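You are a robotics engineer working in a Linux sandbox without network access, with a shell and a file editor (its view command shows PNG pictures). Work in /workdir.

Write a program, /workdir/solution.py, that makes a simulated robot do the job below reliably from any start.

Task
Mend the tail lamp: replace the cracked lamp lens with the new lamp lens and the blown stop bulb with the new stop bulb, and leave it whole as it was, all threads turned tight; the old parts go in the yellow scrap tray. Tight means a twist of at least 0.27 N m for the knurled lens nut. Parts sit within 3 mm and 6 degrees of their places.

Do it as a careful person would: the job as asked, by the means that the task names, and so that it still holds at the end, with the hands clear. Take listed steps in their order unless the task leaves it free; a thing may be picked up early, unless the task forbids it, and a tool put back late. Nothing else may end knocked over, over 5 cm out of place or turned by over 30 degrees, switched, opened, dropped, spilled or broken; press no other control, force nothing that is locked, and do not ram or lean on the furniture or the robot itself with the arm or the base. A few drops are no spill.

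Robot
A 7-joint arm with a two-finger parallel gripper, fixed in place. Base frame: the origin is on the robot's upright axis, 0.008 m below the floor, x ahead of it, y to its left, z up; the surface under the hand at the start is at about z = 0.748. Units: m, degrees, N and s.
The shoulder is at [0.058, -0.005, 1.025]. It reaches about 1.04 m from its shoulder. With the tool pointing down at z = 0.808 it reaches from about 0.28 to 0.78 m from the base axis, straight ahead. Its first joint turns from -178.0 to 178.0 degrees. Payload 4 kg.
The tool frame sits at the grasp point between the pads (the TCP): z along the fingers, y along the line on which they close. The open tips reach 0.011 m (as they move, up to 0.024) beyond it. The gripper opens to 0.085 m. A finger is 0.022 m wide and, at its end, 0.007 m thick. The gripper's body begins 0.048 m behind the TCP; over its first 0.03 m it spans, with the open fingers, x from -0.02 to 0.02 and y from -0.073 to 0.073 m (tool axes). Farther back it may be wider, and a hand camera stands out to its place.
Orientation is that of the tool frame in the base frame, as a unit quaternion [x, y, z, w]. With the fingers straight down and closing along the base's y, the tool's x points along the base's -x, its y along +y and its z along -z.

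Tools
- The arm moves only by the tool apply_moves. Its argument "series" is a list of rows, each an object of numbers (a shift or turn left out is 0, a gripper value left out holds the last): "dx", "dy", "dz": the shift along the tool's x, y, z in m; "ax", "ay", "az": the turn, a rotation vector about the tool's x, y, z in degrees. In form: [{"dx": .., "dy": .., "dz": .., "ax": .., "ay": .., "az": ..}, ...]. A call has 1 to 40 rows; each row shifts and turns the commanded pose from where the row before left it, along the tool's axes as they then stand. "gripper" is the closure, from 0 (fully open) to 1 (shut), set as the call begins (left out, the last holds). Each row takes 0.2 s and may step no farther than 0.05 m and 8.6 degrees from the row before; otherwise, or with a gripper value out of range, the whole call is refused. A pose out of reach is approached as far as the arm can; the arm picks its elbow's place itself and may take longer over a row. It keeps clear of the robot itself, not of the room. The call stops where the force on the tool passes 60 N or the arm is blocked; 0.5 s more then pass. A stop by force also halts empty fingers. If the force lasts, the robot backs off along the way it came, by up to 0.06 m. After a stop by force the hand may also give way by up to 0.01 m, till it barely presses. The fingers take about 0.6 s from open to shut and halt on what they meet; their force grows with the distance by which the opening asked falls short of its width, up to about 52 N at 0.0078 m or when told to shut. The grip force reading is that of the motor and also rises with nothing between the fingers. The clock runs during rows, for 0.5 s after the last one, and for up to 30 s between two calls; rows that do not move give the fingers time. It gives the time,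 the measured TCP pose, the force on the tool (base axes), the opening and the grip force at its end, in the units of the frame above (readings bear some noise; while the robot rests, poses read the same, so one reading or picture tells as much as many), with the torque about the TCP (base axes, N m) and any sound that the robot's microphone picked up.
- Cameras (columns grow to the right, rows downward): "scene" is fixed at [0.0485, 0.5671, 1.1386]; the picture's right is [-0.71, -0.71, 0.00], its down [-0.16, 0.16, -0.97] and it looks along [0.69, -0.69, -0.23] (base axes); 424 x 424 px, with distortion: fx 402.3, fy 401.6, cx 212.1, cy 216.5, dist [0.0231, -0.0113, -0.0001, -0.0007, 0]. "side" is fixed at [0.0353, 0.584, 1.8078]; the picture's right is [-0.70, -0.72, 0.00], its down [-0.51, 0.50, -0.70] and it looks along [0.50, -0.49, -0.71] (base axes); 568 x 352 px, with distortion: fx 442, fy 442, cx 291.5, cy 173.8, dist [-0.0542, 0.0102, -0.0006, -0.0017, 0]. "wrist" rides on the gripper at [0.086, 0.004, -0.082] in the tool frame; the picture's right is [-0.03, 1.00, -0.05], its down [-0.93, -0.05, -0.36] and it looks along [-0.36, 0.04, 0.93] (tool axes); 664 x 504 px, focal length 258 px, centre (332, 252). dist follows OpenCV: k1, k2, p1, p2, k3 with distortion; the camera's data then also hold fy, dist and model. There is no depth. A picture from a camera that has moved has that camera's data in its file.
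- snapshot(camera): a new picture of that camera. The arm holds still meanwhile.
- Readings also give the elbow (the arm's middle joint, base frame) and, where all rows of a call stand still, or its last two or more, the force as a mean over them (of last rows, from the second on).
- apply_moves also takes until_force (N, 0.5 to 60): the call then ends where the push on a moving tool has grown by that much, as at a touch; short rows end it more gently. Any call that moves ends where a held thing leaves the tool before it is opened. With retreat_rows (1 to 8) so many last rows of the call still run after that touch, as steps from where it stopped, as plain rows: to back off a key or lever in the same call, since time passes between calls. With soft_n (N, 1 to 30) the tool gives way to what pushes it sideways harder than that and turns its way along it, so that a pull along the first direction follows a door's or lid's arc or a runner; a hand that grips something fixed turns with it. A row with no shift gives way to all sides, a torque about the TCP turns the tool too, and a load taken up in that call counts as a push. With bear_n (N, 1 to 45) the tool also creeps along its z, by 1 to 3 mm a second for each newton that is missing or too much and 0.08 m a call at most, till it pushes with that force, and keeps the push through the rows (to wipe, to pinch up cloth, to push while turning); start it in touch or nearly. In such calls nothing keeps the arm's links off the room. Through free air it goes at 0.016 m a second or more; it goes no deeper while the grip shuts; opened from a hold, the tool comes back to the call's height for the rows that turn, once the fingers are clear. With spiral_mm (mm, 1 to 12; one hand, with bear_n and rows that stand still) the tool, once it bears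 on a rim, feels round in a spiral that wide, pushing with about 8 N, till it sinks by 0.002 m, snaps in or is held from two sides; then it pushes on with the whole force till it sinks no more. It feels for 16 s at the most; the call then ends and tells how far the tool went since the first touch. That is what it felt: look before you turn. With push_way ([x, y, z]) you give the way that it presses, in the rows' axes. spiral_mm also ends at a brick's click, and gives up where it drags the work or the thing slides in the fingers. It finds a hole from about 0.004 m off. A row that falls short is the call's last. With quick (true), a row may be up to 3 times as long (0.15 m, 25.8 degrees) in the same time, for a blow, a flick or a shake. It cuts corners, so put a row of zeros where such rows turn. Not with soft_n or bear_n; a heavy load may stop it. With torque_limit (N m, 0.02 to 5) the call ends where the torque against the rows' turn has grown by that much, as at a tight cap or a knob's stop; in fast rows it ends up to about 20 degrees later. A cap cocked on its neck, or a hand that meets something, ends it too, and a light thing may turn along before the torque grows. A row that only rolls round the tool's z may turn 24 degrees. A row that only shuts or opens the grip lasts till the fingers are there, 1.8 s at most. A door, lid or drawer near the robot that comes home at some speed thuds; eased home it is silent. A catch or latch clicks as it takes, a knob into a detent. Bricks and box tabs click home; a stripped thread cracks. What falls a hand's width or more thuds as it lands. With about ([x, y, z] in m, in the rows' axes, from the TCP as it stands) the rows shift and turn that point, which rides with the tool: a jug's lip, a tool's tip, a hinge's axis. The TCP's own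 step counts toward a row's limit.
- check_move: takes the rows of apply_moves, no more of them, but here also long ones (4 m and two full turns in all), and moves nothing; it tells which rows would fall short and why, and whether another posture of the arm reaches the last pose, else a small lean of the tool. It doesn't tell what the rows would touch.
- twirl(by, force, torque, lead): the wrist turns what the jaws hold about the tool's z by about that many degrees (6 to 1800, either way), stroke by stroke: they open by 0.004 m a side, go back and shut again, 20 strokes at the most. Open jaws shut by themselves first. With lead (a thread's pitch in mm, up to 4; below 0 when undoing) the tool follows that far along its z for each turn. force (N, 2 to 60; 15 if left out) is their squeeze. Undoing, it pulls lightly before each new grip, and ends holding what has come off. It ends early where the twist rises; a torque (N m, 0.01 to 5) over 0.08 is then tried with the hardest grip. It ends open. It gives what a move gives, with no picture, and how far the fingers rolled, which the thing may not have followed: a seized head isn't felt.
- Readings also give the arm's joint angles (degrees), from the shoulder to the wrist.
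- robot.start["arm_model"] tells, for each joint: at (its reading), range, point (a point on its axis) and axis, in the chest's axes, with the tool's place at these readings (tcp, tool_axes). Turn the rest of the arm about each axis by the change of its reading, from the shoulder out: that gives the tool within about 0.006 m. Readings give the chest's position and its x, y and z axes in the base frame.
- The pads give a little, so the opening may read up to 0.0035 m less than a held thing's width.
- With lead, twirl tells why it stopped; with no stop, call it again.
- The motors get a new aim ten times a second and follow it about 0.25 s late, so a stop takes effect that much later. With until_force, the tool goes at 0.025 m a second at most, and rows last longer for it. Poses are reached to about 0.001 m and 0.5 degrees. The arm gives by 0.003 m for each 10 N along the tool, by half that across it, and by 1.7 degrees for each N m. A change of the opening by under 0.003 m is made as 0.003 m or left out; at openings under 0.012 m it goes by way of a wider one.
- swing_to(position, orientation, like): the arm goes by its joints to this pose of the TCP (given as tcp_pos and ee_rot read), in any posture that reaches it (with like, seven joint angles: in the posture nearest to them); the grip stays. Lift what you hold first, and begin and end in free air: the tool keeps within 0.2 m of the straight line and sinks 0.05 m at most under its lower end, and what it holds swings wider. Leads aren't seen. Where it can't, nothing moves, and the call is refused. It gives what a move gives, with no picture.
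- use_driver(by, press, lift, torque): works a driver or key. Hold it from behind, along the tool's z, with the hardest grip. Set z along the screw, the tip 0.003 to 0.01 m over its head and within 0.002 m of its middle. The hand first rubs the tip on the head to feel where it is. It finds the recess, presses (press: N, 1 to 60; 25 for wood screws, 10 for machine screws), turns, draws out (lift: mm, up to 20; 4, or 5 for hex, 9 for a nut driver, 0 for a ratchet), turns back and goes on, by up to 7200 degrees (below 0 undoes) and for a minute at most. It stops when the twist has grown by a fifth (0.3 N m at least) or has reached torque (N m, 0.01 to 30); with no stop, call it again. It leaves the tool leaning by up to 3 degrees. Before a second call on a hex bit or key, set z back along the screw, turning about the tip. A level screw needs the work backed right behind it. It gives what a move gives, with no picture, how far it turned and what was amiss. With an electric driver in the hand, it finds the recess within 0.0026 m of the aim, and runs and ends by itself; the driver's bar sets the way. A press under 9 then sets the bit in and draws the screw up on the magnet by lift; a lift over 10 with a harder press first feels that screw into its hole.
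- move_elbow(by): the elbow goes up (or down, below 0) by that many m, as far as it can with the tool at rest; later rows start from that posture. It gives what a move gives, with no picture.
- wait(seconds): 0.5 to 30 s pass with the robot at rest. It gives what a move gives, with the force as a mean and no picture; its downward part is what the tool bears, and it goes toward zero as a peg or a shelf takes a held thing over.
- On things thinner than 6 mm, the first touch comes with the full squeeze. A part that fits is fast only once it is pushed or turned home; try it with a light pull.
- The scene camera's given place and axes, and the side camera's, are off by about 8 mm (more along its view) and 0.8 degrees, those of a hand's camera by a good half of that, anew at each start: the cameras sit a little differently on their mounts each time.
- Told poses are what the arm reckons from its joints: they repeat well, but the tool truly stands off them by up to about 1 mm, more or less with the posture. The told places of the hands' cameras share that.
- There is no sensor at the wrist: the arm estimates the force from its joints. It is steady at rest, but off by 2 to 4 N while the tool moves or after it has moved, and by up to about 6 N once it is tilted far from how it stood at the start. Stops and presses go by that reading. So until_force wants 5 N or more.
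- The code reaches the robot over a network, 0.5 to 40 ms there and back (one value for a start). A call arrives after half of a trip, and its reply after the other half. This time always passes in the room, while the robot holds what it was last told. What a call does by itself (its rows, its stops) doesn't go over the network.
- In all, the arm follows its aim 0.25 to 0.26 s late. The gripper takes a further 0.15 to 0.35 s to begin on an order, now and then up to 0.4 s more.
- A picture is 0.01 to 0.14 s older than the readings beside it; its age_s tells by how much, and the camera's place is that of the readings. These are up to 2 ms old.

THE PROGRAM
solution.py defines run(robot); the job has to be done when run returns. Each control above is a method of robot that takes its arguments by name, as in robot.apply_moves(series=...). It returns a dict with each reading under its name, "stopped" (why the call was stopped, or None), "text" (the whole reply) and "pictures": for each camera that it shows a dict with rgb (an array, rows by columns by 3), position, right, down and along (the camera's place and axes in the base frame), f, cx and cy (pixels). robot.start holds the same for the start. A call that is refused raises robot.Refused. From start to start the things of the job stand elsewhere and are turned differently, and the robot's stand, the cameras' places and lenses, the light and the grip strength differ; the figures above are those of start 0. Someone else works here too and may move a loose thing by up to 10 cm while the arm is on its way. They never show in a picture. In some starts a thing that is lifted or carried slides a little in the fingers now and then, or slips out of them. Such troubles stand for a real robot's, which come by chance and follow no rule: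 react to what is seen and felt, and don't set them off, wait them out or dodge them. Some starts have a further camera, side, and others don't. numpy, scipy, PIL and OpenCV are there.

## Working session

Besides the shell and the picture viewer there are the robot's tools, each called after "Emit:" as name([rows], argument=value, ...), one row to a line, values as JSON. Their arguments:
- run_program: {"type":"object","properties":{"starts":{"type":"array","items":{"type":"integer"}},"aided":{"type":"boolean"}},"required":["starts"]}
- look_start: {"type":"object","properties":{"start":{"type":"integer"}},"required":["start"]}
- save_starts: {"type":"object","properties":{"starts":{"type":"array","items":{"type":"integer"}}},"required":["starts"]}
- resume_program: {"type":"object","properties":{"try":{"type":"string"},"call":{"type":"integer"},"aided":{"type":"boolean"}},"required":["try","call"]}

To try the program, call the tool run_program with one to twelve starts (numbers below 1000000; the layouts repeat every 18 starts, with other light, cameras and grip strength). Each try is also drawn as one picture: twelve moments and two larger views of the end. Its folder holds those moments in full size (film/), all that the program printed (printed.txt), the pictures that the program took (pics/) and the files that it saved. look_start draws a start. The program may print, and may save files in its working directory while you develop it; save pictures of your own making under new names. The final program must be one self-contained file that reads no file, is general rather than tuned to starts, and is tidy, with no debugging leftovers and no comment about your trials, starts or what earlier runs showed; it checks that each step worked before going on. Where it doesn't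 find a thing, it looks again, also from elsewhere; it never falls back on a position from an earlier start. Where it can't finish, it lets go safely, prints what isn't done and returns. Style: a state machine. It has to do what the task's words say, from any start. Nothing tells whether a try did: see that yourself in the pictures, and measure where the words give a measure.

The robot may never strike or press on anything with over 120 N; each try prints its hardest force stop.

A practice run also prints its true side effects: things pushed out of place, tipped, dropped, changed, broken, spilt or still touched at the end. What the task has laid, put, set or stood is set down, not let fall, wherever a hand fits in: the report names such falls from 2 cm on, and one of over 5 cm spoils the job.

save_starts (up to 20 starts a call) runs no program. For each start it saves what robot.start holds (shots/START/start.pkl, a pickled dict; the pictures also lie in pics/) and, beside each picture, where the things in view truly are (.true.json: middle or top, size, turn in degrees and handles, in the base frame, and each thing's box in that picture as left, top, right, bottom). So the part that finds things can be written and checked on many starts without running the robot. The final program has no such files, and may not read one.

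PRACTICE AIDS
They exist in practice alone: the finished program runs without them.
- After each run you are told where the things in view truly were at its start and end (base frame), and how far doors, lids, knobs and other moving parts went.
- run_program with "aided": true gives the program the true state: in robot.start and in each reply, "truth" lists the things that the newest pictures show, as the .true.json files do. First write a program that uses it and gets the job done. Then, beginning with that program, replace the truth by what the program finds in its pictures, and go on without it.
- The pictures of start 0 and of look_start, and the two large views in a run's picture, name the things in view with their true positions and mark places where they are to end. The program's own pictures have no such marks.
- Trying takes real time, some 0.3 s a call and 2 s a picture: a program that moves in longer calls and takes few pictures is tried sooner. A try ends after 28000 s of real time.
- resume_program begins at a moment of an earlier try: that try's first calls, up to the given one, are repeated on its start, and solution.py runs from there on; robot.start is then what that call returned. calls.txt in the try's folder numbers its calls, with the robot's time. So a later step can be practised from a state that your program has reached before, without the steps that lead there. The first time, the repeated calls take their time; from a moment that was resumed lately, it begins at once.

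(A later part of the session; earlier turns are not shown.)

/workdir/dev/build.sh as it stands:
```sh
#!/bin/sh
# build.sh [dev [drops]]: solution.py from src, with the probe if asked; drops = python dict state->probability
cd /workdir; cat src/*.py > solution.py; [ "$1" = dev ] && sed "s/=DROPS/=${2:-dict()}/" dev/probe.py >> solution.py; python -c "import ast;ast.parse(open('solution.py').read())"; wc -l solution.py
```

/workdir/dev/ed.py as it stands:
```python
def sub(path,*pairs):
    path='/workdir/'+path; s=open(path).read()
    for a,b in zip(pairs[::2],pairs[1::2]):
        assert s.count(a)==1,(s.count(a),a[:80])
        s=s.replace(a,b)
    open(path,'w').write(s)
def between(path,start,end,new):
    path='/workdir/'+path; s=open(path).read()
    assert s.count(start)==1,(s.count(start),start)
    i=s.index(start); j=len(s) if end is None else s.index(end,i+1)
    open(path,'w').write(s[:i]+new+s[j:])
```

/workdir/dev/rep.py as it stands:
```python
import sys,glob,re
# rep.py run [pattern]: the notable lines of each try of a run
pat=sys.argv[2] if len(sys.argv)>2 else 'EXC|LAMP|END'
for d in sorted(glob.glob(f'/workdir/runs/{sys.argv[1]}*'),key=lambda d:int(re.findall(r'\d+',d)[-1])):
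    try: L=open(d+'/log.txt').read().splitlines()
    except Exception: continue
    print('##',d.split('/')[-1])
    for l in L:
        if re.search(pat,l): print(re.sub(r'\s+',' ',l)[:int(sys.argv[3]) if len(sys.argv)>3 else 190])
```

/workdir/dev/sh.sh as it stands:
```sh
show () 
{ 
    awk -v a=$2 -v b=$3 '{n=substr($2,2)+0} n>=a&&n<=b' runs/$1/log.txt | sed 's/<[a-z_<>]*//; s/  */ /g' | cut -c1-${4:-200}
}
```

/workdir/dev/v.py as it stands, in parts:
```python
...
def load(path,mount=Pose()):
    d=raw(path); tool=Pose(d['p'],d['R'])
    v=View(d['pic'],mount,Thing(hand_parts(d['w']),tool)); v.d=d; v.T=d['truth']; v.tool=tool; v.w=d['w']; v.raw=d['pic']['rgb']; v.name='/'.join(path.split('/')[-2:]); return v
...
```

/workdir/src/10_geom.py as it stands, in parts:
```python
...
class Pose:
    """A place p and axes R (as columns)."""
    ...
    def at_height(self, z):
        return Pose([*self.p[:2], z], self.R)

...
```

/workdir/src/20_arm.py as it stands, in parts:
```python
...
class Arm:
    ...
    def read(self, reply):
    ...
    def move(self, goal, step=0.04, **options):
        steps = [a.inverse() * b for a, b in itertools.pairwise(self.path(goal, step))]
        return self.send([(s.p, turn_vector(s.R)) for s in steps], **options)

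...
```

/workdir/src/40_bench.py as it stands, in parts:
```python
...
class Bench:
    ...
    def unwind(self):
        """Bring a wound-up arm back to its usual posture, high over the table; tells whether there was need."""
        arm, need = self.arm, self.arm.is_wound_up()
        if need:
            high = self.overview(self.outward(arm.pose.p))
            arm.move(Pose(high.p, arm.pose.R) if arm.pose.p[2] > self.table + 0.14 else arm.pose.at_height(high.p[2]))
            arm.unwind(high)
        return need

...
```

```bash
cd /workdir && python - <<'E'
exec(open('dev/ed.py').read())
sub('src/40_bench.py','arm.move(Pose(high.p, arm.pose.R) if arm.pose.p[2] > self.table + 0.14 else arm.pose.at_height(high.p[2]))','arm.move(arm.pose.at_height(high.p[2]))')
E
python dev/rep.py 026_start64 'EXC|FORCED|GRASP new lens|HOLD new lens|thud' 190 | awk '{n=substr($2,2)+0} n>300' | sed 's/<<module.*_code//' | head -30; sh dev/build.sh dev
```

```text
 595.1 #317 GRASP new lens cost 0.4 demerit 0.0 lean 0.0 bench 0.0 0.068 [-1. 65. 0. 44. -0. 70. 80.]
 618.2 #331 HOLD new lens before err [ 0.3 -0. 1.2] tilt 0.1/0 after err [0.4 0.1 1.2] tilt 0.4/0 [ 0.2 0. 45.8] sup 0.76
 618.2 #334 FORCED DROP new lens travel<fit_on_lamp 163
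 623.2 #334 EXC fit_on_lamp Dropped('it slipped out of the fingers') 
 623.2 #334 EXC seat_lens Dropped('it slipped out of the fingers') 
 630.5 #340 GRASP new lens cost 2.7 demerit 2.4 lean 0.0 bench 0.0 0.068 [-2. 66. 0. 41. -0. 73. 61.]
 656.7 #348 HOLD new lens before err [-0. -0.7 2.1] tilt 0.4/0 after err [ 0.1 -0.4 1.8] tilt 0.3/0 [ 0.3 0.6 50.6] sup 0.78
 659.8 #349 EXC fit_on_lamp Dropped('it slipped out of the fingers') 
 659.8 #349 EXC seat_lens Dropped('it slipped out of the fingers') 
 689.1 #365 GRASP new lens cost 16.9 demerit 9.0 lean 7.1 bench 7.1 0.068 [-3. 84. 0. 0. 0. 96. 71.]
 723.5 #380 HOLD new lens before err [0. 2.1 2.5] tilt 82.5/89 after err [-0. 1.5 2.7] tilt 82.7/89 [-19.1 -25.4 25.1] sup 0.71
 735.0 #385 HOLD new lens before err [0.1 3.7 3.1] tilt 90.1/99 after err [0.4 3.3 2.7] tilt 90.3/99 [-18.8 -25.8 24.7] sup 0.68
 773.2 #409 GRASP new lens cost 3.6 demerit 3.6 lean 0.0 bench 0.0 0.068 [21. 55. 0. 66. -0. 59. 5.]
 800.8 #423 HOLD new lens before err [-1.1 -0.5 2. ] tilt 90.0/90 after err [-0.9 -0.2 1.8] tilt 90.2/90 [ 0.3 25.1 25. ] sup 0.79
 812.8 #428 HOLD new lens before err [-0.5 0.4 1.4] tilt 90.2/90 after err [-0.4 0.7 1.1] tilt 90.2/90 [ 0.3 25.4 24.7] sup 0.83
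 855.3 #452 GRASP new lens cost 3.6 demerit 3.6 lean 0.0 bench 0.0 0.068 [14. 64. 0. 47. 0. 70. 4.]
 882.3 #464 HOLD new lens before err [-0.8 0.5 2.4] tilt 90.2/90 after err [-0.5 0.4 2. ] tilt 90.1/90 [ -0.2 -24.9 26.2] sup 0.83
 894.0 #469 HOLD new lens before err [-0.1 0.1 2.2] tilt 89.9/90 after err [-0.1 0.3 2.6] tilt 90.3/90 [ -0.2 -24.8 26.4] sup 0.83
 932.8 #494 GRASP new lens cost 3.6 demerit 3.6 lean 0.0 bench 0.0 0.068 [-55. 65. 0. 44. -0. 71. -2.]
 958.5 #502 HOLD new lens before err [-0.2 -0.5 2. ] tilt 89.9/90 after err [-0.7 -0.1 1.8] tilt 90.3/90 [-0.7 25.1 27.2] sup 0.81
 970.8 #507 HOLD new lens before err [-0.3 -0.6 1.1] tilt 90.6/91 after err [-0.3 -0.2 1.2] tilt 90.6/91 [-0.6 25.5 27.4] sup 0.82
1009.9 #531 GRASP new lens cost 3.6 demerit 3.6 lean 0.0 bench 0.0 0.068 [14. 65. 0. 44. 0. 71. 3.]
1031.1 #540 HOLD new lens before err [-1. 0. 3.1] tilt 90.3/90 after err [-0.7 -0.4 2.5] tilt 90.2/90 [ 0.1 -25.2 26.3] sup 0.82
1043.3 #545 HOLD new lens before err [ 0.8 1.4 -7.2] tilt 89.9/93 after err [0.8 1.4 1.9] tilt 90.3/93 [ 0.2 -25.2 35.3] sup 0.79
1083.8 #570 GRASP new lens cost 3.7 demerit 3.6 lean 0.0 bench 0.0 0.068 [-55. 65. 0. 43. -0. 72. -15.]
1110.0 #579 HOLD new lens before err [-0.4 -0.4 1.1] tilt 89.9/90 after err [-1. -0. 1.] tilt 90.3/90 [-0.2 25.2 25.8] sup 0.81
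1122.5 #584 HOLD new lens before err [-0.6 0.3 1.3] tilt 90.2/90 after err [-0.9 0.4 1.5] tilt 90.1/90 [-0.5 25.4 25.9] sup 0.83
1161.4 #608 GRASP new lens cost 3.7 demerit 3.6 lean 0.0 bench 0.0 0.068 [ 17. 55. 0. 66. 0. 59. -15.]
1186.5 #618 HOLD new lens before err [ -0. 1. -16.4] tilt 90.0/94 after err [0.1 0.6 1.8] tilt 90.6/94 [ -0.1 -25.2 43.9] sup 0.81
1186.5 #618 EXC fetch_lens Setback('the new lens does not sit in the fingers as it should') 
1667 solution.py
```

Emit:
run_program(starts=[65,66,67,68,69,70,71,72,73,74,75,76], aided=true)

```text
start 65: the program ran to its end; ended at 679 s after 390 calls; force stops 0; side effects: none; picture: runs/027_start65/film.png
truly, at the start (base frame, m): new lamp lens middle [0.399, 0.265, 0.756], turned -82.0 degrees; new stop bulb middle [0.532, 0.54, 0.741], turned 86.0 degrees; knurled lens nut middle [0.614, 0.326, 0.824], turned -54.0 degrees; cracked lamp lens middle [0.614, 0.326, 0.789], turned -54.0 degrees; yellow scrap tray top [0.799, 0.136, 0.734], turned -71.0 degrees; bulb holder block middle [0.429, 0.463, 0.736], turned -68.0 degrees
truly, at the end (base frame, m): new lamp lens middle [0.615, 0.326, 0.789], turned -54.0 degrees; new stop bulb middle [0.594, 0.354, 0.789], turned 94.0 degrees; knurled lens nut middle [0.614, 0.326, 0.824], turned 111.0 degrees; cracked lamp lens middle [0.767, 0.124, 0.76], turned 108.0 degrees; blown stop bulb middle [0.851, 0.117, 0.754], turned -156.0 degrees; yellow scrap tray middle [0.799, 0.136, 0.745], turned -71.0 degrees; bulb holder block middle [0.429, 0.463, 0.736], turned -68.0 degrees; leaflet middle [0.736, 0.518, 0.861], turned -60.0 degrees

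start 66: the program ran to its end; ended at 639 s after 378 calls; force stops 0; side effects: none; picture: runs/027_start66/film.png
truly, at the start (base frame, m): new lamp lens middle [0.756, -0.008, 0.772], turned 83.0 degrees; new stop bulb middle [0.511, 0.033, 0.757], turned 35.0 degrees; knurled lens nut middle [0.666, -0.137, 0.839], turned -85.0 degrees; cracked lamp lens middle [0.666, -0.137, 0.804], turned -85.0 degrees; yellow scrap tray top [0.726, -0.395, 0.75], turned -86.0 degrees
truly, at the end (base frame, m): new lamp lens middle [0.666, -0.138, 0.804], turned -85.0 degrees; new stop bulb middle [0.663, -0.103, 0.804], turned 55.0 degrees; knurled lens nut middle [0.666, -0.137, 0.839], turned 117.0 degrees; cracked lamp lens middle [0.728, -0.393, 0.776], turned 124.0 degrees; blown stop bulb middle [0.69, -0.444, 0.77], turned 39.0 degrees; yellow scrap tray top [0.726, -0.395, 0.75], turned -86.0 degrees; yellow scrap tray middle [0.726, -0.395, 0.762], turned -86.0 degrees; bulb holder block middle [0.56, 0.106, 0.752], turned -134.0 degrees; leaflet middle [0.929, -0.159, 0.875], turned -89.0 degrees

start 67: the program ran to its end; ended at 664 s after 394 calls; force stops 0; side effects: none; picture: runs/027_start67/film.png
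truly, at the start (base frame, m): new lamp lens middle [0.608, -0.44, 0.773], turned -68.0 degrees; new stop bulb middle [0.484, -0.391, 0.758], turned -129.0 degrees; knurled lens nut middle [0.496, -0.534, 0.84], turned -123.0 degrees; cracked lamp lens middle [0.496, -0.534, 0.806], turned -123.0 degrees; yellow scrap tray top [0.375, -0.761, 0.752], turned -128.0 degrees
truly, at the end (base frame, m): new lamp lens middle [0.496, -0.535, 0.806], turned -123.0 degrees; new stop bulb middle [0.515, -0.506, 0.806], turned 26.0 degrees; knurled lens nut middle [0.496, -0.534, 0.84], turned -112.0 degrees; cracked lamp lens middle [0.375, -0.758, 0.777], turned -98.0 degrees; blown stop bulb middle [0.295, -0.778, 0.762], turned 68.0 degrees; yellow scrap tray top [0.375, -0.761, 0.752], turned -128.0 degrees; yellow scrap tray middle [0.375, -0.761, 0.762], turned -128.0 degrees

start 68: the program ran to its end; ended at 687 s after 390 calls; force stops 0; side effects: none; picture: runs/027_start68/film.png
truly, at the start (base frame, m): new lamp lens middle [0.46, 0.601, 0.76], turned 120.0 degrees; new stop bulb middle [0.441, 0.431, 0.744], turned -133.0 degrees; knurled lens nut middle [0.582, 0.426, 0.828], turned -38.0 degrees; cracked lamp lens middle [0.582, 0.426, 0.793], turned -38.0 degrees; yellow scrap tray top [0.789, 0.276, 0.738], turned -28.0 degrees
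truly, at the end (base frame, m): new lamp lens middle [0.583, 0.426, 0.793], turned -38.0 degrees; new stop bulb middle [0.555, 0.447, 0.793], turned 115.0 degrees; knurled lens nut middle [0.582, 0.426, 0.828], turned 79.0 degrees; cracked lamp lens middle [0.782, 0.277, 0.764], turned -178.0 degrees; blown stop bulb middle [0.794, 0.211, 0.748], turned -12.0 degrees; yellow scrap tray top [0.789, 0.276, 0.738], turned -28.0 degrees; yellow scrap tray middle [0.789, 0.276, 0.749], turned -28.0 degrees; bulb holder block middle [0.342, 0.532, 0.74], turned -9.0 degrees

start 69: the program ran to its end; ended at 521 s after 293 calls; force stops 0; side effects: none; picture: runs/027_start69/film.png
truly, at the start (base frame, m): new lamp lens middle [0.728, 0.375, 0.758], turned 139.0 degrees; new stop bulb middle [0.691, 0.236, 0.743], turned 58.0 degrees; knurled lens nut middle [0.666, 0.02, 0.827], turned -80.0 degrees; cracked lamp lens middle [0.666, 0.02, 0.791], turned -80.0 degrees; yellow scrap tray top [0.75, -0.214, 0.737], turned -81.0 degrees; bulb holder block middle [0.561, 0.18, 0.739], turned -108.0 degrees
truly, at the end (base frame, m): new lamp lens middle [0.751, 0.45, 0.758], turned 140.0 degrees; new stop bulb middle [0.66, 0.055, 0.792], turned 65.0 degrees; amber flasher bulb middle [0.672, -0.014, 0.792], turned -80.0 degrees; knurled lens nut middle [0.517, 0.01, 0.742], turned 67.0 degrees; cracked lamp lens middle [0.747, -0.198, 0.762], turned 129.0 degrees; blown stop bulb middle [0.713, -0.265, 0.756], turned -162.0 degrees; yellow scrap tray top [0.75, -0.214, 0.737], turned -81.0 degrees; yellow scrap tray middle [0.75, -0.214, 0.748], turned -81.0 degrees; bulb holder block middle [0.561, 0.18, 0.739], turned -108.0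 degrees
fetch_lens: the new lens is no longer where it was
fetch_lens: the fingers closed to 0.0585 m on a thing 0.0525 m wide
fetch_lens: the fingers closed to 0.0585 m on a thing 0.0525 m wide
fetch_lens: the fingers closed to 0.0588 m on a thing 0.0525 m wide
fetch_lens: the fingers closed to 0.0588 m on a thing 0.0525 m wide
Not done: the new lens is not on the lamp.
Not done: the lens nut is not tight on the new lens.

start 70: the program ran to its end; ended at 740 s after 415 calls; force stops 0; side effects: none; picture: runs/027_start70/film.png
truly, at the start (base frame, m): new lamp lens middle [0.007, 0.795, 0.774], turned 63.0 degrees; new stop bulb middle [0.208, 0.671, 0.759], turned 19.0 degrees; knurled lens nut middle [0.317, 0.597, 0.84], turned -30.0 degrees; cracked lamp lens middle [0.317, 0.597, 0.806], turned -30.0 degrees; yellow scrap tray top [0.557, 0.477, 0.752], turned -34.0 degrees
truly, at the end (base frame, m): new lamp lens middle [0.317, 0.597, 0.806], turned -30.0 degrees; new stop bulb middle [0.287, 0.614, 0.806], turned 135.0 degrees; knurled lens nut middle [0.317, 0.597, 0.84], turned 25.0 degrees; cracked lamp lens middle [0.561, 0.475, 0.777], turned 176.0 degrees; blown stop bulb middle [0.565, 0.419, 0.771], turned -93.0 degrees; yellow scrap tray top [0.558, 0.477, 0.752], turned -34.0 degrees; yellow scrap tray middle [0.558, 0.477, 0.762], turned -34.0 degrees; bulb holder block middle [0.087, 0.623, 0.755], turned -152.0 degrees
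fetch_lens: the new lens is no longer where it was

start 71: the program ran to its end; ended at 696 s after 409 calls; force stops 0; side effects: none; picture: runs/027_start71/film.png
truly, at the start (base frame, m): new lamp lens middle [0.66, 0.406, 0.758], turned -59.0 degrees; new stop bulb middle [0.531, 0.352, 0.743], turned -36.0 degrees; knurled lens nut middle [0.652, 0.271, 0.826], turned -59.0 degrees; cracked lamp lens middle [0.652, 0.271, 0.791], turned -59.0 degrees; yellow scrap tray top [0.797, 0.062, 0.736], turned -75.0 degrees; bulb holder block middle [0.441, 0.432, 0.738], turned -52.0 degrees
truly, at the end (base frame, m): new lamp lens middle [0.652, 0.271, 0.791], turned -59.0 degrees; new stop bulb middle [0.634, 0.301, 0.791], turned 97.0 degrees; knurled lens nut middle [0.652, 0.271, 0.826], turned -58.0 degrees; cracked lamp lens middle [0.779, 0.073, 0.762], turned 105.0 degrees; blown stop bulb middle [0.835, 0.133, 0.756], turned -164.0 degrees; yellow scrap tray top [0.797, 0.062, 0.736], turned -75.0 degrees; yellow scrap tray middle [0.797, 0.062, 0.748], turned -75.0 degrees; bulb holder block middle [0.441, 0.432, 0.738], turned -52.0 degrees

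start 72: the program ran to its end; ended at 645 s after 380 calls; force stops 0; side effects: none; picture: runs/027_start72/film.png
truly, at the start (base frame, m): new lamp lens middle [0.73, 0.198, 0.773], turned 142.0 degrees; new stop bulb middle [0.535, 0.001, 0.759], turned -139.0 degrees; knurled lens nut middle [0.713, -0.002, 0.84], turned -76.0 degrees; cracked lamp lens middle [0.713, -0.002, 0.806], turned -76.0 degrees; yellow scrap tray top [0.796, -0.263, 0.753], turned -80.0 degrees; yellow scrap tray middle [0.796, -0.263, 0.764], turned -80.0 degrees
truly, at the end (base frame, m): new lamp lens middle [0.712, -0.002, 0.806], turned -76.0 degrees; new stop bulb middle [0.705, 0.031, 0.806], turned 65.0 degrees; knurled lens nut middle [0.713, -0.002, 0.84], turned 119.0 degrees; cracked lamp lens middle [0.792, -0.255, 0.778], turned 130.0 degrees; blown stop bulb middle [0.765, -0.312, 0.772], turned -154.0 degrees; yellow scrap tray top [0.796, -0.263, 0.753], turned -80.0 degrees; yellow scrap tray middle [0.796, -0.263, 0.764], turned -80.0 degrees
pull_old_bulb: the arm has fallen short of its aim
pull_old_bulb: the arm has fallen short of its aim
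press_bulb: the arm has fallen short of its aim

start 73: the program ran to its end; ended at 672 s after 398 calls; force stops 0; side effects: none; picture: runs/027_start73/film.png
truly, at the start (base frame, m): new lamp lens middle [0.835, 0.233, 0.771], turned 38.0 degrees; new stop bulb middle [0.713, 0.045, 0.757], turned 91.0 degrees; knurled lens nut middle [0.659, -0.078, 0.837], turned -87.0 degrees; cracked lamp lens middle [0.659, -0.078, 0.803], turned -87.0 degrees; yellow scrap tray top [0.687, -0.323, 0.751], turned -96.0 degrees; yellow scrap tray middle [0.687, -0.323, 0.763], turned -96.0 degrees; bulb holder block middle [0.54, 0.179, 0.753], turned -87.0 degrees
truly, at the end (base frame, m): new lamp lens middle [0.659, -0.077, 0.803], turned -87.0 degrees; new stop bulb middle [0.657, -0.044, 0.803], turned 53.0 degrees; knurled lens nut middle [0.659, -0.078, 0.836], turned 39.0 degrees; cracked lamp lens middle [0.686, -0.339, 0.776], turned 145.0 degrees; blown stop bulb middle [0.724, -0.266, 0.77], turned 117.0 degrees; yellow scrap tray top [0.687, -0.323, 0.751], turned -96.0 degrees; yellow scrap tray middle [0.687, -0.323, 0.763], turned -96.0 degrees; leaflet middle [0.916, -0.183, 0.871], turned -85.0 degrees; bulb holder block middle [0.54, 0.179, 0.753], turned -87.0 degrees

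start 74: the program ran to its end; ended at 684 s after 420 calls; force stops 0; side effects: none; picture: runs/027_start74/film.png
truly, at the start (base frame, m): new lamp lens middle [0.391, 0.265, 0.768], turned -51.0 degrees; new stop bulb middle [0.658, 0.248, 0.753], turned -27.0 degrees; knurled lens nut middle [0.561, 0.457, 0.833], turned -41.0 degrees; cracked lamp lens middle [0.561, 0.457, 0.799], turned -41.0 degrees; yellow scrap tray top [0.771, 0.28, 0.748], turned -57.0 degrees
truly, at the end (base frame, m): new lamp lens middle [0.561, 0.457, 0.799], turned -41.0 degrees; new stop bulb middle [0.536, 0.479, 0.8], turned -54.0 degrees; knurled lens nut middle [0.561, 0.457, 0.833], turned -54.0 degrees; cracked lamp lens middle [0.74, 0.278, 0.772], turned -57.0 degrees; blown stop bulb middle [0.768, 0.206, 0.766], turned 113.0 degrees; yellow scrap tray top [0.771, 0.28, 0.748], turned -57.0 degrees; bulb holder block middle [0.366, 0.537, 0.749], turned -88.0 degrees; yellow scrap tray middle [0.771, 0.28, 0.76], turned -57.0 degrees
press_bulb: the arm has fallen short of its aim

start 75: the program ran to its end; ended at 602 s after 349 calls; force stops 0; side effects: none; picture: runs/027_start75/film.png
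truly, at the start (base frame, m): new lamp lens middle [0.811, 0.03, 0.755], turned -90.0 degrees; new stop bulb middle [0.545, -0.02, 0.74], turned 69.0 degrees; knurled lens nut middle [0.679, -0.151, 0.821], turned -104.0 degrees; cracked lamp lens middle [0.679, -0.151, 0.787], turned -104.0 degrees; yellow scrap tray top [0.618, -0.407, 0.735], turned -89.0 degrees
truly, at the end (base frame, m): new lamp lens middle [0.678, -0.15, 0.787], turned -104.0 degrees; new stop bulb middle [0.687, -0.118, 0.787], turned 55.0 degrees; knurled lens nut middle [0.679, -0.151, 0.821], turned -75.0 degrees; cracked lamp lens middle [0.619, -0.393, 0.759], turned 151.0 degrees; blown stop bulb middle [0.589, -0.469, 0.754], turned 108.0 degrees; yellow scrap tray top [0.618, -0.407, 0.735], turned -89.0 degrees; yellow scrap tray middle [0.618, -0.407, 0.747], turned -89.0 degrees; bulb holder block middle [0.655, 0.041, 0.754], turned -80.0 degrees; leaflet middle [0.93, -0.287, 0.859], turned -97.0 degrees

start 76: the program ran to its end; ended at 721 s after 405 calls; force stops 0; side effects: none; picture: runs/027_start76/film.png
truly, at the start (base frame, m): new lamp lens middle [0.751, 0.141, 0.775], turned -122.0 degrees; new stop bulb middle [0.594, -0.131, 0.76], turned -87.0 degrees; knurled lens nut middle [0.723, -0.072, 0.842], turned -78.0 degrees; cracked lamp lens middle [0.723, -0.072, 0.807], turned -78.0 degrees; yellow scrap tray top [0.779, -0.333, 0.753], turned -91.0 degrees; bulb holder block middle [0.598, 0.196, 0.755], turned -28.0 degrees
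truly, at the end (base frame, m): new lamp lens middle [0.723, -0.073, 0.807], turned -78.0 degrees; new stop bulb middle [0.716, -0.038, 0.808], turned 64.0 degrees; knurled lens nut middle [0.723, -0.072, 0.842], turned -50.0 degrees; cracked lamp lens middle [0.78, -0.315, 0.778], turned 149.0 degrees; blown stop bulb middle [0.743, -0.356, 0.772], turned -141.0 degrees; yellow scrap tray top [0.779, -0.333, 0.753], turned -91.0 degrees; yellow scrap tray middle [0.779, -0.333, 0.763], turned -91.0 degrees
press_bulb: the arm has fallen short of its aim
```

```bash
cd /workdir; . dev/sh.sh; python dev/rep.py 027 'SHORT|unwind<unwind' 150 | sed 's/<<module.*_code//' | grep -v '^##' | head -24; python dev/rep.py 027_start69 'GRASP new lens|EXC fetch' 150 | head -5
```

```text
 437.7 #247 SHORT rise<press_bulb 8.0 0.2 [ 27. 59. -16. 57. 16. 66. 83.]
 379.1 #219 SHORT rise<press_bulb 20.0 0.2 [-10. 53. 0. 66. -0. 62. 105.]
 430.2 #258 SHORT rise<press_bulb 17.1 0.2 [-48. 63. -0. 42. 0. 75. 105.]
 424.5 #241 SHORT rise<press_bulb 8.0 0.1 [ 38. 63. -12. 47. 12. 71. 94.]
 356.4 #199 SHORT rise<press_bulb 8.0 0.0 [ -1. 53. -12. 68. 11. 59. 87.]
 423.2 #246 SHORT rise<press_bulb 14.0 0.1 [ 24. 59. -10. 55. 9. 66. 88.]
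 421.3 #252 SHORT rise<press_bulb 23.0 0.3 [ -0. 51. 8. 70. -7. 58. 102.]
 368.9 #208 SHORT rise<press_bulb 11.0 0.0 [-10. 57. 2. 59. -2. 64. 88.]
## 027_start69
 368.1 #208 GRASP new lens cost 7.8 demerit 3.0 lean 4.4 bench 4.4 0.068 [ 34. 86. 0. 0. 12. 91. -75.]
 378.0 #212 EXC fetch_lens Setback('the new lens is no longer where it was') 
 405.2 #229 GRASP new lens cost 17.4 demerit 3.0 lean 14.0 bench 14.0 0.068 [ 38. 86. 0. 0. 12. 91. -77.]
 425.8 #240 EXC fetch_lens Setback('the fingers closed to 0.0585 m on a thing 0.0525 m wide') 
```

```bash
cd /workdir && . dev/sh.sh; grep -E "pull_old_bulb|put_back" runs/027_start72/log.txt | grep -E "rise|take|EXC|touch|release" | sed 's/<[a-z_<>]*//; s/  */ /g' | cut -c1-210 | head -20; echo; grep -hE "rise<pull_old_bulb" runs/027_start*/log.txt | sed 's/<[a-z_<>]*//; s/  */ /g' | cut -c1-130; show 027_start69 232 240 150
```

```text
 247.0 #120 rest 1 {'gripper': 1.0} [704. 30.2 824.1] F [-0.6, -0.5, 0.7] Tz -0.25 w 0.0231 44.3 q [-3, 68, 100] 
 251.1 #121 rise 18 [703.9 30.1 824.3] F [19.5, 0.3, -22.2] Tz -0.26 w 0.0231 44.8 q [-2, 69, 101] 
 251.1 #121 EXC pull_old_bulb Setback('the arm has fallen short of its aim') 
 252.2 #122 touch_down 13 {'until_force': 6} [703.6 30.1 822.6] F [3.1, 0.4, -5.1] Tz -0.06 w 0.0231 44.9 q [-2, 69, 101] stopped in row 3: the force on the tool changed by as much as was asked; the commanded p
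 253.4 #123 touch_down 13 {'until_force': 6} [704. 30.1 822.4] F [-1.2, -0.8, 0.6] Tz -0.1 w 0.0231 45.0 q [-2, 69, 101] stopped in row 3: the force on the tool changed by as much as was asked; the commanded po
 254.6 #124 rest 1 {'gripper': 0.587} [705. 30.6 822.6] F [-1.5, -1.2, -0.4] Tz -0.02 w 0.0356 0.0 q [-2, 67, 100] 
 255.9 #125 release 4 [704.7 31. 868. ] F [1.1, -1.1, -1.3] Tz -0.1 w 0.0356 0.1 q [-3, 73, 100] 
 268.1 #137 rest 1 {'gripper': 1.0} [704. 30.3 823.8] F [0.3, 0.0, 0.0] Tz -0.04 w 0.0231 44.5 q [-3, 68, 100] 
 272.2 #138 rise 18 [703.9 30.2 824. ] F [20.1, 0.8, -22.6] Tz -0.05 w 0.0231 44.7 q [-3, 69, 100] 
 272.2 #138 EXC pull_old_bulb Setback('the arm has fallen short of its aim') 
 273.4 #139 touch_down 13 {'until_force': 6} [704.6 30.5 828.5] F [-1.3, 0.0, 4.2] Tz -0.03 w 0.0231 44.4 q [-3, 69, 100] stopped in row 3: the force on the tool changed by as much as was asked; the commanded p
 274.4 #140 touch_down 14 {'until_force': 6} [704.6 30.4 828.5] F [0.4, -0.7, 0.9] Tz -0.12 w 0.0231 45.0 q [-3, 69, 100] stopped in row 3: the force on the tool changed by as much as was asked; the commanded p
 275.5 #141 rest 1 {'gripper': 0.587} [704.5 30.4 828.7] F [-0.6, -0.6, 1.0] Tz -0.13 w 0.0351 0.2 q [-3, 69, 100] 
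 276.9 #142 release 4 [704.8 30. 872.8] F [-1.3, -0.8, -0.6] Tz -0.09 w 0.0351 0.0 q [-4, 75, 100] 
 286.5 #150 rest 1 {'gripper': 1.0} [703.9 30. 824. ] F [0.0, -0.4, -0.1] Tz -0.11 w 0.0231 44.4 q [-4, 68, 100] 
 290.6 #151 rise 18 [704.5 30. 858. ] F [-0.1, 0.2, -1.8] Tz -0.19 w 0.0231 44.6 q [-4, 72, 100] 
 398.6 #227 touch_down 13 {'until_force': 6} [704.3 30.5 822.6] F [0.6, 0.0, 1.4] Tz -0.16 w 0.0229 44.8 q [-28, 70, 88] stopped in row 3: the force on the tool changed by as much as was asked; the commanded po
 399.7 #228 touch_down 13 {'until_force': 6} [704.3 30.5 822.6] F [0.5, 0.0, 1.4] Tz -0.17 w 0.0229 44.6 q [-28, 70, 88] stopped in row 3: the force on the tool changed by as much as was asked; the commanded po
 400.8 #229 rest 1 {'gripper': 0.589} [704.3 30.5 822.6] F [0.6, 0.0, 1.4] Tz -0.19 w 0.0348 0.0 q [-28, 70, 88] 
 402.1 #230 release 4 [704.1 30.3 867.9] F [-0.3, -0.5, -1.5] Tz -0.16 w 0.0348 0.1 q [-29, 75, 90] 

 269.3 #133 rise 18 [594.7 354.3 841.3] F [0.1, -0.8, -1.0] Tz -0.24 w 0.0235 40.6 q [-4, 70, 90] heard: pop
 267.0 #139 rise 18 [ 663.6 -101.8 856.9] F [2.0, -0.7, -0.2] Tz 0.01 w 0.0236 31.2 q [-8, 67, 100] heard: pop
 259.5 #133 rise 18 [ 513.8 -506.3 858.3] F [-0.2, 1.5, -0.7] Tz -0.03 w 0.0238 96.4 q [-11, 80, 101] heard: pop
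 293.9 #149 rise 18 [554. 447.8 845.4] F [-0.1, -0.5, -0.5] Tz -0.08 w 0.0239 77.6 q [0, 75, 100] heard: pop
 258.4 #131 rise 18 [660. 54. 844.5] F [0.0, 1.1, -1.2] Tz -0.17 w 0.0241 33.8 q [-9, 63, 90] heard: pop
 272.1 #132 rise 18 [285. 613.9 857.1] F [-1.6, 0.2, -0.9] Tz -0.05 w 0.0232 70.3 q [-21, 75, 72] heard: pop
 273.9 #141 rise 18 [634.5 300.8 844. ] F [0.4, -0.1, 1.0] Tz 0.0 w 0.024 60.5 q [1, 71, 94] heard: pop
 251.1 #121 rise 18 [703.9 30.1 824.3] F [19.5, 0.3, -22.2] Tz -0.26 w 0.0231 44.8 q [-2, 69, 101] 
 272.2 #138 rise 18 [703.9 30.2 824. ] F [20.1, 0.8, -22.6] Tz -0.05 w 0.0231 44.7 q [-3, 69, 100] 
 290.6 #151 rise 18 [704.5 30. 858. ] F [-0.1, 0.2, -1.8] Tz -0.19 w 0.0231 44.6 q [-4, 72, 100] 
 271.9 #133 rise 18 [656.9 -44.5 855.5] F [-2.0, 2.2, -1.0] Tz -0.22 w 0.0228 34.5 q [4, 63, 99] heard: pop
 249.0 #126 rise 18 [535.5 479.1 851.7] F [1.1, -0.7, -0.4] Tz 0.05 w 0.0229 85.1 q [-24, 79, 85] heard: pop
 260.4 #134 rise 18 [ 686.7 -117.4 838.8] F [-0.8, 0.5, -0.1] Tz 0.2 w 0.0228 32.0 q [-6, 68, 85] heard: pop
 295.8 #141 rise 18 [716.4 -37.2 859.9] F [-0.5, -2.2, 0.0] Tz 0.25 w 0.0238 48.7 q [-6, 75, 102] heard: pop
 417.5 #232 travel 3 [742.2 444.4 837.8] F [-2.0, 1.5, -1.6] Tz 0.14 w 0.068 0.1 q [9, 70, -76] 
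 417.5 #233 LOOK 39 pick [ 2.4 10.3 19.4]
 417.5 #233 FIT confirm moved [ 0.1 -0.3 0.3] [0. 0. 0.] sup 0.89
 418.3 #234 settle 1 [742.1 444.8 838.8] F [-1.6, -0.6, -0.6] Tz 0.03 w 0.068 0.0 q [8, 68, -76] 
 419.0 #235 settle 1 [742.3 444.6 837.1] F [-0.3, 1.8, -0.7] Tz -0.11 w 0.068 0.0 q [8, 68, -76] 
 419.7 #236 settle 1 [743.1 443.9 837.2] F [-1.0, 2.0, -1.3] Tz -0.16 w 0.068 0.0 q [8, 70, -76] 
 420.4 #237 settle 1 [742.4 444.8 838.4] F [-1.3, 1.9, 0.2] Tz -0.13 w 0.068 0.1 q [8, 68, -76] 
 423.6 #238 close_on 13 {'until_force': 8} [743. 444.1 778.1] F [-2.5, 0.9, -1.2] Tz 0.06 w 0.068 0.0 q [9, 66, -78] 
 424.7 #239 rest 1 {'gripper': 0.452} [743.1 444. 778.3] F [-1.9, 1.2, -0.6] Tz -0.04 w 0.0585 33.8 q [9, 66, -78] 
 425.8 #240 rest 1 {'gripper': 0.171} [743.1 444. 778.3] F [-1.9, 1.5, -0.9] Tz -0.05 w 0.0708 0.0 q [9, 66, -78] 
 425.8 #240 EXC fetch_lens Setback('the fingers closed to 0.0585 m on a thing 0.0525 m wide') 
 425.8 #240 STATE fetch_lens cpu 82
```

```bash
cd /workdir && grep -E "pop|snap" runs/027_start72/log.txt | sed 's/<[a-z_<>]*//; s/  */ /g; s/stopped in row.*one//' | cut -c1-170; grep -E "^ *[0-9.]+ #[0-9]+ +press_bulb" runs/027_start72/log.txt | sed 's/.* F /F /; s/ Tz.*//' | tr '\n' ' '; cat > solution.py <<'E'
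import numpy as np
def run(robot):
    for k in range(14):
        r=robot.apply_moves(series=[{'dz':-0.002}]*3)
        print(6*(k+1),r['tcp_pos'],r['force'],r['ft_torque'],r['grip_width'],r['stopped'],[l for l in r['text'].splitlines() if l.startswith('heard')])
        if 'pop' in r['text'] or r['stopped']: break
E
```

```text
 273.4 #139 touch_down 13 {'until_force': 6} [704.6 30.5 828.5] F [-1.3, 0.0, 4.2] Tz -0.03 w 0.0231 44.4 q [-3, 69, 100] stopped in row 3: the force on the tool changed 
 395.9 #225 press_bulb 1 [704.3 30.6 822.5] F [-14.0, -1.5, 38.2] Tz -0.15 w 0.0229 45.2 q [-28, 70, 88] heard: snap
F [-1.1, -0.1, 5.5] F [-3.7, -0.3, 9.6] F [-5.5, -0.5, 13.9] F [-7.2, -0.6, 18.0] F [-8.9, -0.9, 22.2] F [-10.6, -1.0, 26.3] F [-12.3, -1.2, 30.5] F [-14.0, -1.4, 34.7] F [-14.0, -1.5, 38.2] 
```

Emit:
resume_program(try="027_start72", call=120)

```text
start 72: the program ran to its end; ended at 254 s after 6 calls; force stops 0; side effects: lamp bulb blown is still touched; picture: runs/028_start72/film.png
truly, at the start (base frame, m): new lamp lens middle [0.73, 0.198, 0.773], turned 142.0 degrees; new stop bulb middle [0.535, 0.001, 0.759], turned -139.0 degrees; knurled lens nut middle [0.713, -0.002, 0.84], turned -76.0 degrees; cracked lamp lens middle [0.713, -0.002, 0.806], turned -76.0 degrees; yellow scrap tray top [0.796, -0.263, 0.753], turned -80.0 degrees; yellow scrap tray middle [0.796, -0.263, 0.764], turned -80.0 degrees
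truly, at the end (base frame, m): new lamp lens middle [0.73, 0.198, 0.773], turned 142.0 degrees; new stop bulb middle [0.535, 0.001, 0.759], turned -139.0 degrees; amber flasher bulb middle [0.722, -0.035, 0.806], turned -76.0 degrees; knurled lens nut middle [0.595, -0.133, 0.758], turned 72.0 degrees; cracked lamp lens middle [0.792, -0.255, 0.778], turned 130.0 degrees; blown stop bulb middle [0.704, 0.031, 0.808], turned -76.0 degrees; yellow scrap tray top [0.796, -0.263, 0.753], turned -80.0 degrees; leaflet middle [0.941, 0.147, 0.88], turned -76.0 degrees; bulb holder block middle [0.619, 0.277, 0.772], turned -122.0 degrees; yellow scrap tray middle [0.796, -0.263, 0.764], turned -80.0 degrees
6 [0.7043, 0.0302, 0.824] [2.2, -0.3, -7.3] [0.25, -0.23, -0.25] 0.0231 None []
12 [0.7043, 0.0302, 0.8241] [5.6, 0.0, -15.7] [0.25, -0.33, -0.24] 0.0231 None []
18 [0.7043, 0.0302, 0.8241] [8.8, -0.3, -18.1] [0.29, -0.48, -0.25] 0.0231 None []
24 [0.7042, 0.0302, 0.8241] [11.9, 0.0, -19.5] [0.28, -0.63, -0.25] 0.0231 None []
30 [0.7042, 0.0302, 0.8241] [15.9, 0.2, -21.1] [0.31, -0.69, -0.26] 0.0231 None []
36 [0.7039, 0.0303, 0.8259] [0.4, -1.1, -0.1] [0.2, -0.14, -0.07] 0.0231 stopped in row 3: the arm was blocked; the commanded pose is now the measured one ['heard: pop']
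```

```bash
cd /workdir && python - <<'E'
import glob,re
out={}
for d in sorted(glob.glob('runs/0[012]*')):
    try: L=open(d+'/log.txt').read().splitlines()
    except: continue
    P=[l for l in L if re.search(r'#\d+ +press_bulb',l)]
    for a,b in zip([None]+P,P):
        if 'snap' in b:
            f=lambda l:float(re.search(r'F \[[^,]+, [^,]+, ([^\]]+)\]',l)[1])
            xy=list(map(float,re.search(r'\[ *([-\d.]+) +([-\d.]+) ',b).groups()))
            out[int(d.split('start')[1])]=(round(f(a)) if a else 0,round((xy[0]**2+xy[1]**2)**.5))
print(len(out),sorted(v[0] for v in out.values())); print(sorted(v[1] for v in out.values())[::4], max(v[1] for v in out.values())); print({k:v for k,v in out.items() if v[0]>26})
E
```

```text
37 [6, 7, 7, 8, 8, 9, 10, 12, 12, 13, 13, 16, 18, 20, 20, 20, 20, 20, 22, 22, 23, 24, 26, 28, 28, 29, 29, 30, 30, 30, 30, 31, 32, 32, 32, 34, 35]
[659, 671, 678, 691, 697, 701, 703, 706, 717, 722] 722
{39: (30, 697), 40: (28, 717), 41: (29, 688), 42: (34, 701), 43: (30, 680), 52: (32, 678), 55: (30, 659), 57: (28, 697), 59: (29, 688), 63: (32, 697), 72: (35, 705), 73: (30, 659), 74: (31, 718), 76: (32, 717)}
```

```bash
cd /workdir && cat > solution.py <<'E'
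import numpy as np
from scipy.spatial.transform import Rotation as Ro
def run(robot):
    r=robot.apply_moves(series=[{'dz':0}],gripper=0.55)
    R=Ro.from_quat(r['ee_rot']).as_matrix(); a=np.array([0,-5,0])@R
    r=robot.apply_moves(series=[dict(zip(('ax','ay','az'),map(float,a)))]*4,about=[0,0,0.011])
    r=robot.apply_moves(series=[{'dz':0}],gripper=1)
    R=Ro.from_quat(r['ee_rot']).as_matrix(); print(R[:,2],r['joint angles'],r['force'])
    for k in range(12):
        r=robot.apply_moves(series=[dict(zip(('dx','dy','dz'),map(float,0.002*R[2])))]*2)
        print(4*(k+1),r['tcp_pos'],r['force'],r['grip_width'],r['stopped'],[l for l in r['text'].splitlines() if l.startswith('heard')])
        if 'pop' in r['text'] or r['stopped']: break
E
```

```text
(no output)
```

Emit:
resume_program(try="027_start72", call=120)

```text
start 72: the program ran to its end; ended at 251 s after 4 calls; force stops 0; side effects: lamp bulb blown is still touched; picture: runs/029_start72/film.png
truly, at the start (base frame, m): new lamp lens middle [0.73, 0.198, 0.773], turned 142.0 degrees; new stop bulb middle [0.535, 0.001, 0.759], turned -139.0 degrees; knurled lens nut middle [0.713, -0.002, 0.84], turned -76.0 degrees; cracked lamp lens middle [0.713, -0.002, 0.806], turned -76.0 degrees; yellow scrap tray top [0.796, -0.263, 0.753], turned -80.0 degrees; yellow scrap tray middle [0.796, -0.263, 0.764], turned -80.0 degrees
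truly, at the end (base frame, m): new lamp lens middle [0.73, 0.198, 0.773], turned 142.0 degrees; new stop bulb middle [0.535, 0.001, 0.759], turned -139.0 degrees; amber flasher bulb middle [0.722, -0.035, 0.806], turned -76.0 degrees; knurled lens nut middle [0.595, -0.133, 0.758], turned 72.0 degrees; cracked lamp lens middle [0.792, -0.255, 0.778], turned 130.0 degrees; blown stop bulb middle [0.704, 0.031, 0.808], turned -76.0 degrees; leaflet middle [0.941, 0.147, 0.88], turned -76.0 degrees; bulb holder block middle [0.619, 0.277, 0.772], turned -122.0 degrees; yellow scrap tray middle [0.796, -0.263, 0.764], turned -80.0 degrees
[ 3.36921661e-01  2.99832394e-05 -9.41532683e-01] [2.4, 45.3, -1.1, 85.7, 3.8, 29.4, 98.3] [-1.1, 0.5, 0.9]
4 [0.6996, 0.03, 0.8262] [-2.7, -0.9, 1.7] 0.0224 None ['heard: pop']
```

```bash
cd /workdir && cat > solution.py <<'E'
import numpy as np
from scipy.spatial.transform import Rotation as Ro
def run(robot):
    def p(k,r): print(k,r['tcp_pos'],r['force'],r['grip_width'],r['stopped'] or '',*[l for l in r['text'].splitlines() if l.startswith('heard')])
    r=robot.apply_moves(series=[{'dz':0}],gripper=0.55);p('open',r)
    R=Ro.from_quat(r['ee_rot']).as_matrix(); a=np.array([0,-3.5,0])@R
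    r=robot.apply_moves(series=[dict(zip(('ax','ay','az'),map(float,a)))]*4,about=[0,0,0.011]);p('lean',r)
    r=robot.apply_moves(series=[{'dz':0}],gripper=1);p('shut',r)
    R=Ro.from_quat(r['ee_rot']).as_matrix()
    for k in range(20):
        r=robot.apply_moves(series=[dict(zip(('dx','dy','dz'),map(float,0.0015*R[2])))]);p(k,r)
        if 'pop' in r['text'] or r['stopped']: break
E
```

```text
(no output)
```

Emit:
resume_program(try="027_start72", call=120)

```text
start 72: the program ran to its end; ended at 256 s after 10 calls; force stops 0; side effects: lamp bulb blown is still touched; picture: runs/030_start72/film.png
truly, at the start (base frame, m): new lamp lens middle [0.73, 0.198, 0.773], turned 142.0 degrees; new stop bulb middle [0.535, 0.001, 0.759], turned -139.0 degrees; knurled lens nut middle [0.713, -0.002, 0.84], turned -76.0 degrees; cracked lamp lens middle [0.713, -0.002, 0.806], turned -76.0 degrees; yellow scrap tray top [0.796, -0.263, 0.753], turned -80.0 degrees; yellow scrap tray middle [0.796, -0.263, 0.764], turned -80.0 degrees
truly, at the end (base frame, m): new lamp lens middle [0.73, 0.198, 0.773], turned 142.0 degrees; new stop bulb middle [0.535, 0.001, 0.759], turned -139.0 degrees; amber flasher bulb middle [0.722, -0.035, 0.806], turned -76.0 degrees; knurled lens nut middle [0.595, -0.133, 0.758], turned 72.0 degrees; cracked lamp lens middle [0.792, -0.255, 0.778], turned 130.0 degrees; blown stop bulb middle [0.705, 0.031, 0.816], turned -76.0 degrees; leaflet middle [0.941, 0.147, 0.88], turned -76.0 degrees; bulb holder block middle [0.619, 0.277, 0.772], turned -122.0 degrees; yellow scrap tray middle [0.796, -0.263, 0.764], turned -80.0 degrees
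open [0.7043, 0.0302, 0.824] [-0.9, -0.5, 0.6] 0.0385 
lean [0.7016, 0.0302, 0.824] [0.3, 0.4, -0.2] 0.0385 
shut [0.7016, 0.0302, 0.8241] [1.8, 1.4, 1.0] 0.0224 
0 [0.7016, 0.0301, 0.8241] [2.6, 1.4, -1.6] 0.0224 
1 [0.7016, 0.0301, 0.8241] [2.9, 1.6, -4.2] 0.0224 
2 [0.7016, 0.0301, 0.8241] [3.6, 1.7, -7.2] 0.0224 
3 [0.7016, 0.0301, 0.8241] [4.3, 1.7, -8.6] 0.0224 
4 [0.7016, 0.0301, 0.8242] [5.5, 1.8, -11.4] 0.0224 
5 [0.7016, 0.0301, 0.8242] [6.2, 1.8, -12.8] 0.0224 
6 [0.7016, 0.03, 0.8343] [1.0, 0.6, -0.4] 0.0224  heard: pop
```

```bash
cd /workdir && . dev/sh.sh; python - <<'E'
import glob,re
for d in sorted(glob.glob('runs/0[12]*')):
    try: L=open(d+'/log.txt').read().splitlines()
    except: continue
    for i,l in enumerate(L):
        m=re.search(r'GRASP new lens.* lean ([\d.]+)',l)
        if m and float(m[1])>0.5:
            h=next((k for k in L[i+1:i+40] if 'HOLD' in k or 'EXC' in k),''); w=next((k for k in L[i:i+40] if 'take' in k),'')
            if 'HOLD' in h: print(d[5:],m[1],re.findall(r' w ([\d.]+)',w),re.findall(r'before (.*?) after',h))
E
show 026_start64 469 478 150
```

```text
019_start39 5.2 ['0.0525'] ['err [-0.4  0.8  0.9] tilt 6.0/1 sup -1.00 sc -1.00']
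019_start42 1.2 ['0.0532'] ['err [0.1 0.3 0.1] tilt 1.7/1 sup -1.00 sc -1.00']
020_start51 4.3 ['0.0532'] ['err [-0.7  0.1  0.9] tilt 4.7/3 sup -1.00 sc -1.00']
022_start39 5.1 ['0.0525'] ['err [-1.1  0.6  0. ] tilt 5.9/1 sup -1.00 sc -1.00']
023_start57 5.3 ['0.0524'] ['err [-0.3  1.2  0.3] tilt 6.0/1 ']
024_start60 1.1 ['0.0532'] ['err [-1.2  0.2  1.7] tilt 2.2/1 ']
024_start60 8.9 ['0.0516'] ['err [ 0.6 -3.8  0.8] tilt 80.5/89 ']
026_start60 1.1 ['0.0532'] ['err [-2.1 -0.1 -0.8] tilt 1.8/1 ']
026_start60 11.4 ['0.0512'] ['err [ 1.3 -4.5  1.3] tilt 78.8/90 ']
026_start64 7.1 ['0.0493'] ['err [0.  2.1 2.5] tilt 82.5/89 ']
027_start75 5.3 ['0.0524'] ['err [ 0.1 -0.1  1.2] tilt 5.9/1 ']
 894.0 #469 LOOK 91 put_aside [ 1.1 -0.5 11.3]
 894.0 #469 HOLD new lens before err [-0.1 0.1 2.2] tilt 89.9/90 after err [-0.1 0.3 2.6] tilt 90.3/90 [ -0.2 -24.8 26.4] sup 0.83
 896.1 #470 travel 2 [ 403.9 -580.6 921.8] F [-0.9, 0.6, -1.5] Tz 0.05 w 0.0496 47.9 q [29, 91, -156] 
 898.4 #471 travel 8 [ 406.2 -580.4 921.2] F [-2.7, 2.1, -1.8] Tz -0.28 w 0.0496 48.2 q [1, 105, -155] 
 899.3 #472 travel 2 [ 404.8 -580. 887.8] F [-4.0, 2.5, -0.8] Tz -0.28 w 0.0496 48.6 q [2, 103, -152] 
 900.5 #473 set_down 3 [ 405.4 -581.2 824. ] F [-4.3, 1.8, -2.4] Tz -0.59 w 0.0496 49.0 q [3, 100, -147] 
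 902.8 #474 touch_down 12 {'until_force': 6} [ 406. -580.2 797.7] F [-4.6, 2.9, 0.4] Tz -0.31 w 0.0496 47.7 q [3, 98, -146] stopped in row 9: the forc
 903.9 #475 rest 1 {'gripper': 0.275} [ 406. -580.2 798.2] F [-4.1, 2.3, 0.1] Tz -0.31 w 0.0615 0.2 q [3, 98, -145] 
 905.4 #476 release 4 [ 372.5 -599.2 821.5] F [-3.6, 3.4, -0.4] Tz -0.34 w 0.0615 0.1 q [3, 100, -147] 
 905.4 #476 STATE fetch_lens cpu 211
 906.5 #477 travel 3 [ 372.9 -599.1 894.9] F [-2.9, 2.3, -1.4] Tz -0.23 w 0.0615 0.1 q [2, 104, -152] 
 909.6 #478 travel 13 [ 392. -599.8 987.2] F [-1.7, 1.8, -0.8] Tz -0.11 w 0.0615 0.0 q [12, 100, -70] 
```

```bash
cd /workdir && python - <<'E'
import pickle
for n in (91,92,93):
    d=pickle.load(open(f'runs/026_start64/x_{n:03d}.pkl','rb')); t=d['truth']['new lamp lens']; print(n,t['centre'],t['tilt'],d['table'])
E
cat > solution.py <<'E'
import numpy as np, cv2
from scipy.spatial.transform import Rotation as Ro
def run(robot):
    def p(k,r):
        s=robot.snapshot(camera='wrist'); t=[t for t in s['truth'] if t['name']=='new lamp lens'][0]
        print(k,r['tcp_pos'],r['force'],r['grip_width'],t['centre'],t['tilt'])
    r=robot.start; p('touch',r); print(Ro.from_quat(r['ee_rot']).as_matrix()[2])
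    r=robot.apply_moves(series=[{'dz':0}],gripper=0.275);p('open',r)
    for k in range(5):
        r=robot.apply_moves(series=[{'dz':-0.009}]);p(k,r)
E
```

```text
91 [0.405, -0.58, 0.864] 90 0.7430250697803129
92 [0.448, -0.557, 0.77] 90 0.7430250697803129
93 [0.448, -0.557, 0.77] 90 0.7430250697803129
```

Emit:
resume_program(try="026_start64", call=474, aided=true)

```text
start 64: the program ran to its end; ended at 908 s after 13 calls; force stops 0; side effects: none; picture: runs/031_start64/film.png
truly, at the start (base frame, m): new lamp lens middle [0.738, -0.014, 0.769], turned 78.0 degrees; new stop bulb middle [0.695, -0.115, 0.754], turned 83.0 degrees; knurled lens nut middle [0.641, -0.224, 0.835], turned -98.0 degrees; cracked lamp lens middle [0.641, -0.224, 0.801], turned -98.0 degrees; yellow scrap tray top [0.622, -0.487, 0.748], turned -83.0 degrees; bulb holder block middle [0.629, 0.052, 0.75], turned -142.0 degrees
truly, at the end (base frame, m): new lamp lens middle [0.446, -0.56, 0.77], turned 122.0 degrees; new stop bulb middle [0.646, -0.19, 0.801], turned 45.0 degrees; amber flasher bulb middle [0.637, -0.257, 0.801], turned -98.0 degrees; knurled lens nut middle [0.422, -0.435, 0.753], turned -46.0 degrees; cracked lamp lens middle [0.593, -0.476, 0.773], turned 97.0 degrees; blown stop bulb middle [0.645, -0.423, 0.767], turned 180.0 degrees; yellow scrap tray top [0.622, -0.487, 0.748], turned -83.0 degrees; yellow scrap tray middle [0.622, -0.487, 0.76], turned -83.0 degrees
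touch [0.4058, -0.58, 0.7976] [-4.6, 2.9, 0.4] 0.0496 [0.424, -0.571, 0.785] 33
[-0.12626404  0.83798642 -0.53088242]
open [0.405, -0.5808, 0.798] [-4.3, 2.6, -0.1] 0.0615 [0.43, -0.57, 0.78] 47
0 [0.3987, -0.5839, 0.8026] [-3.5, 2.3, -1.0] 0.0615 [0.446, -0.56, 0.771] 87
1 [0.3919, -0.5871, 0.8067] [-3.5, 2.6, -0.7] 0.0615 [0.446, -0.56, 0.77] 90
2 [0.3856, -0.591, 0.8119] [-4.2, 2.2, -0.3] 0.0615 [0.446, -0.56, 0.77] 90
3 [0.3792, -0.5956, 0.8163] [-3.7, 1.9, -0.9] 0.0615 [0.446, -0.56, 0.77] 90
4 [0.3724, -0.5989, 0.8207] [-4.2, 2.3, -0.4] 0.0615 [0.446, -0.56, 0.77] 90
```

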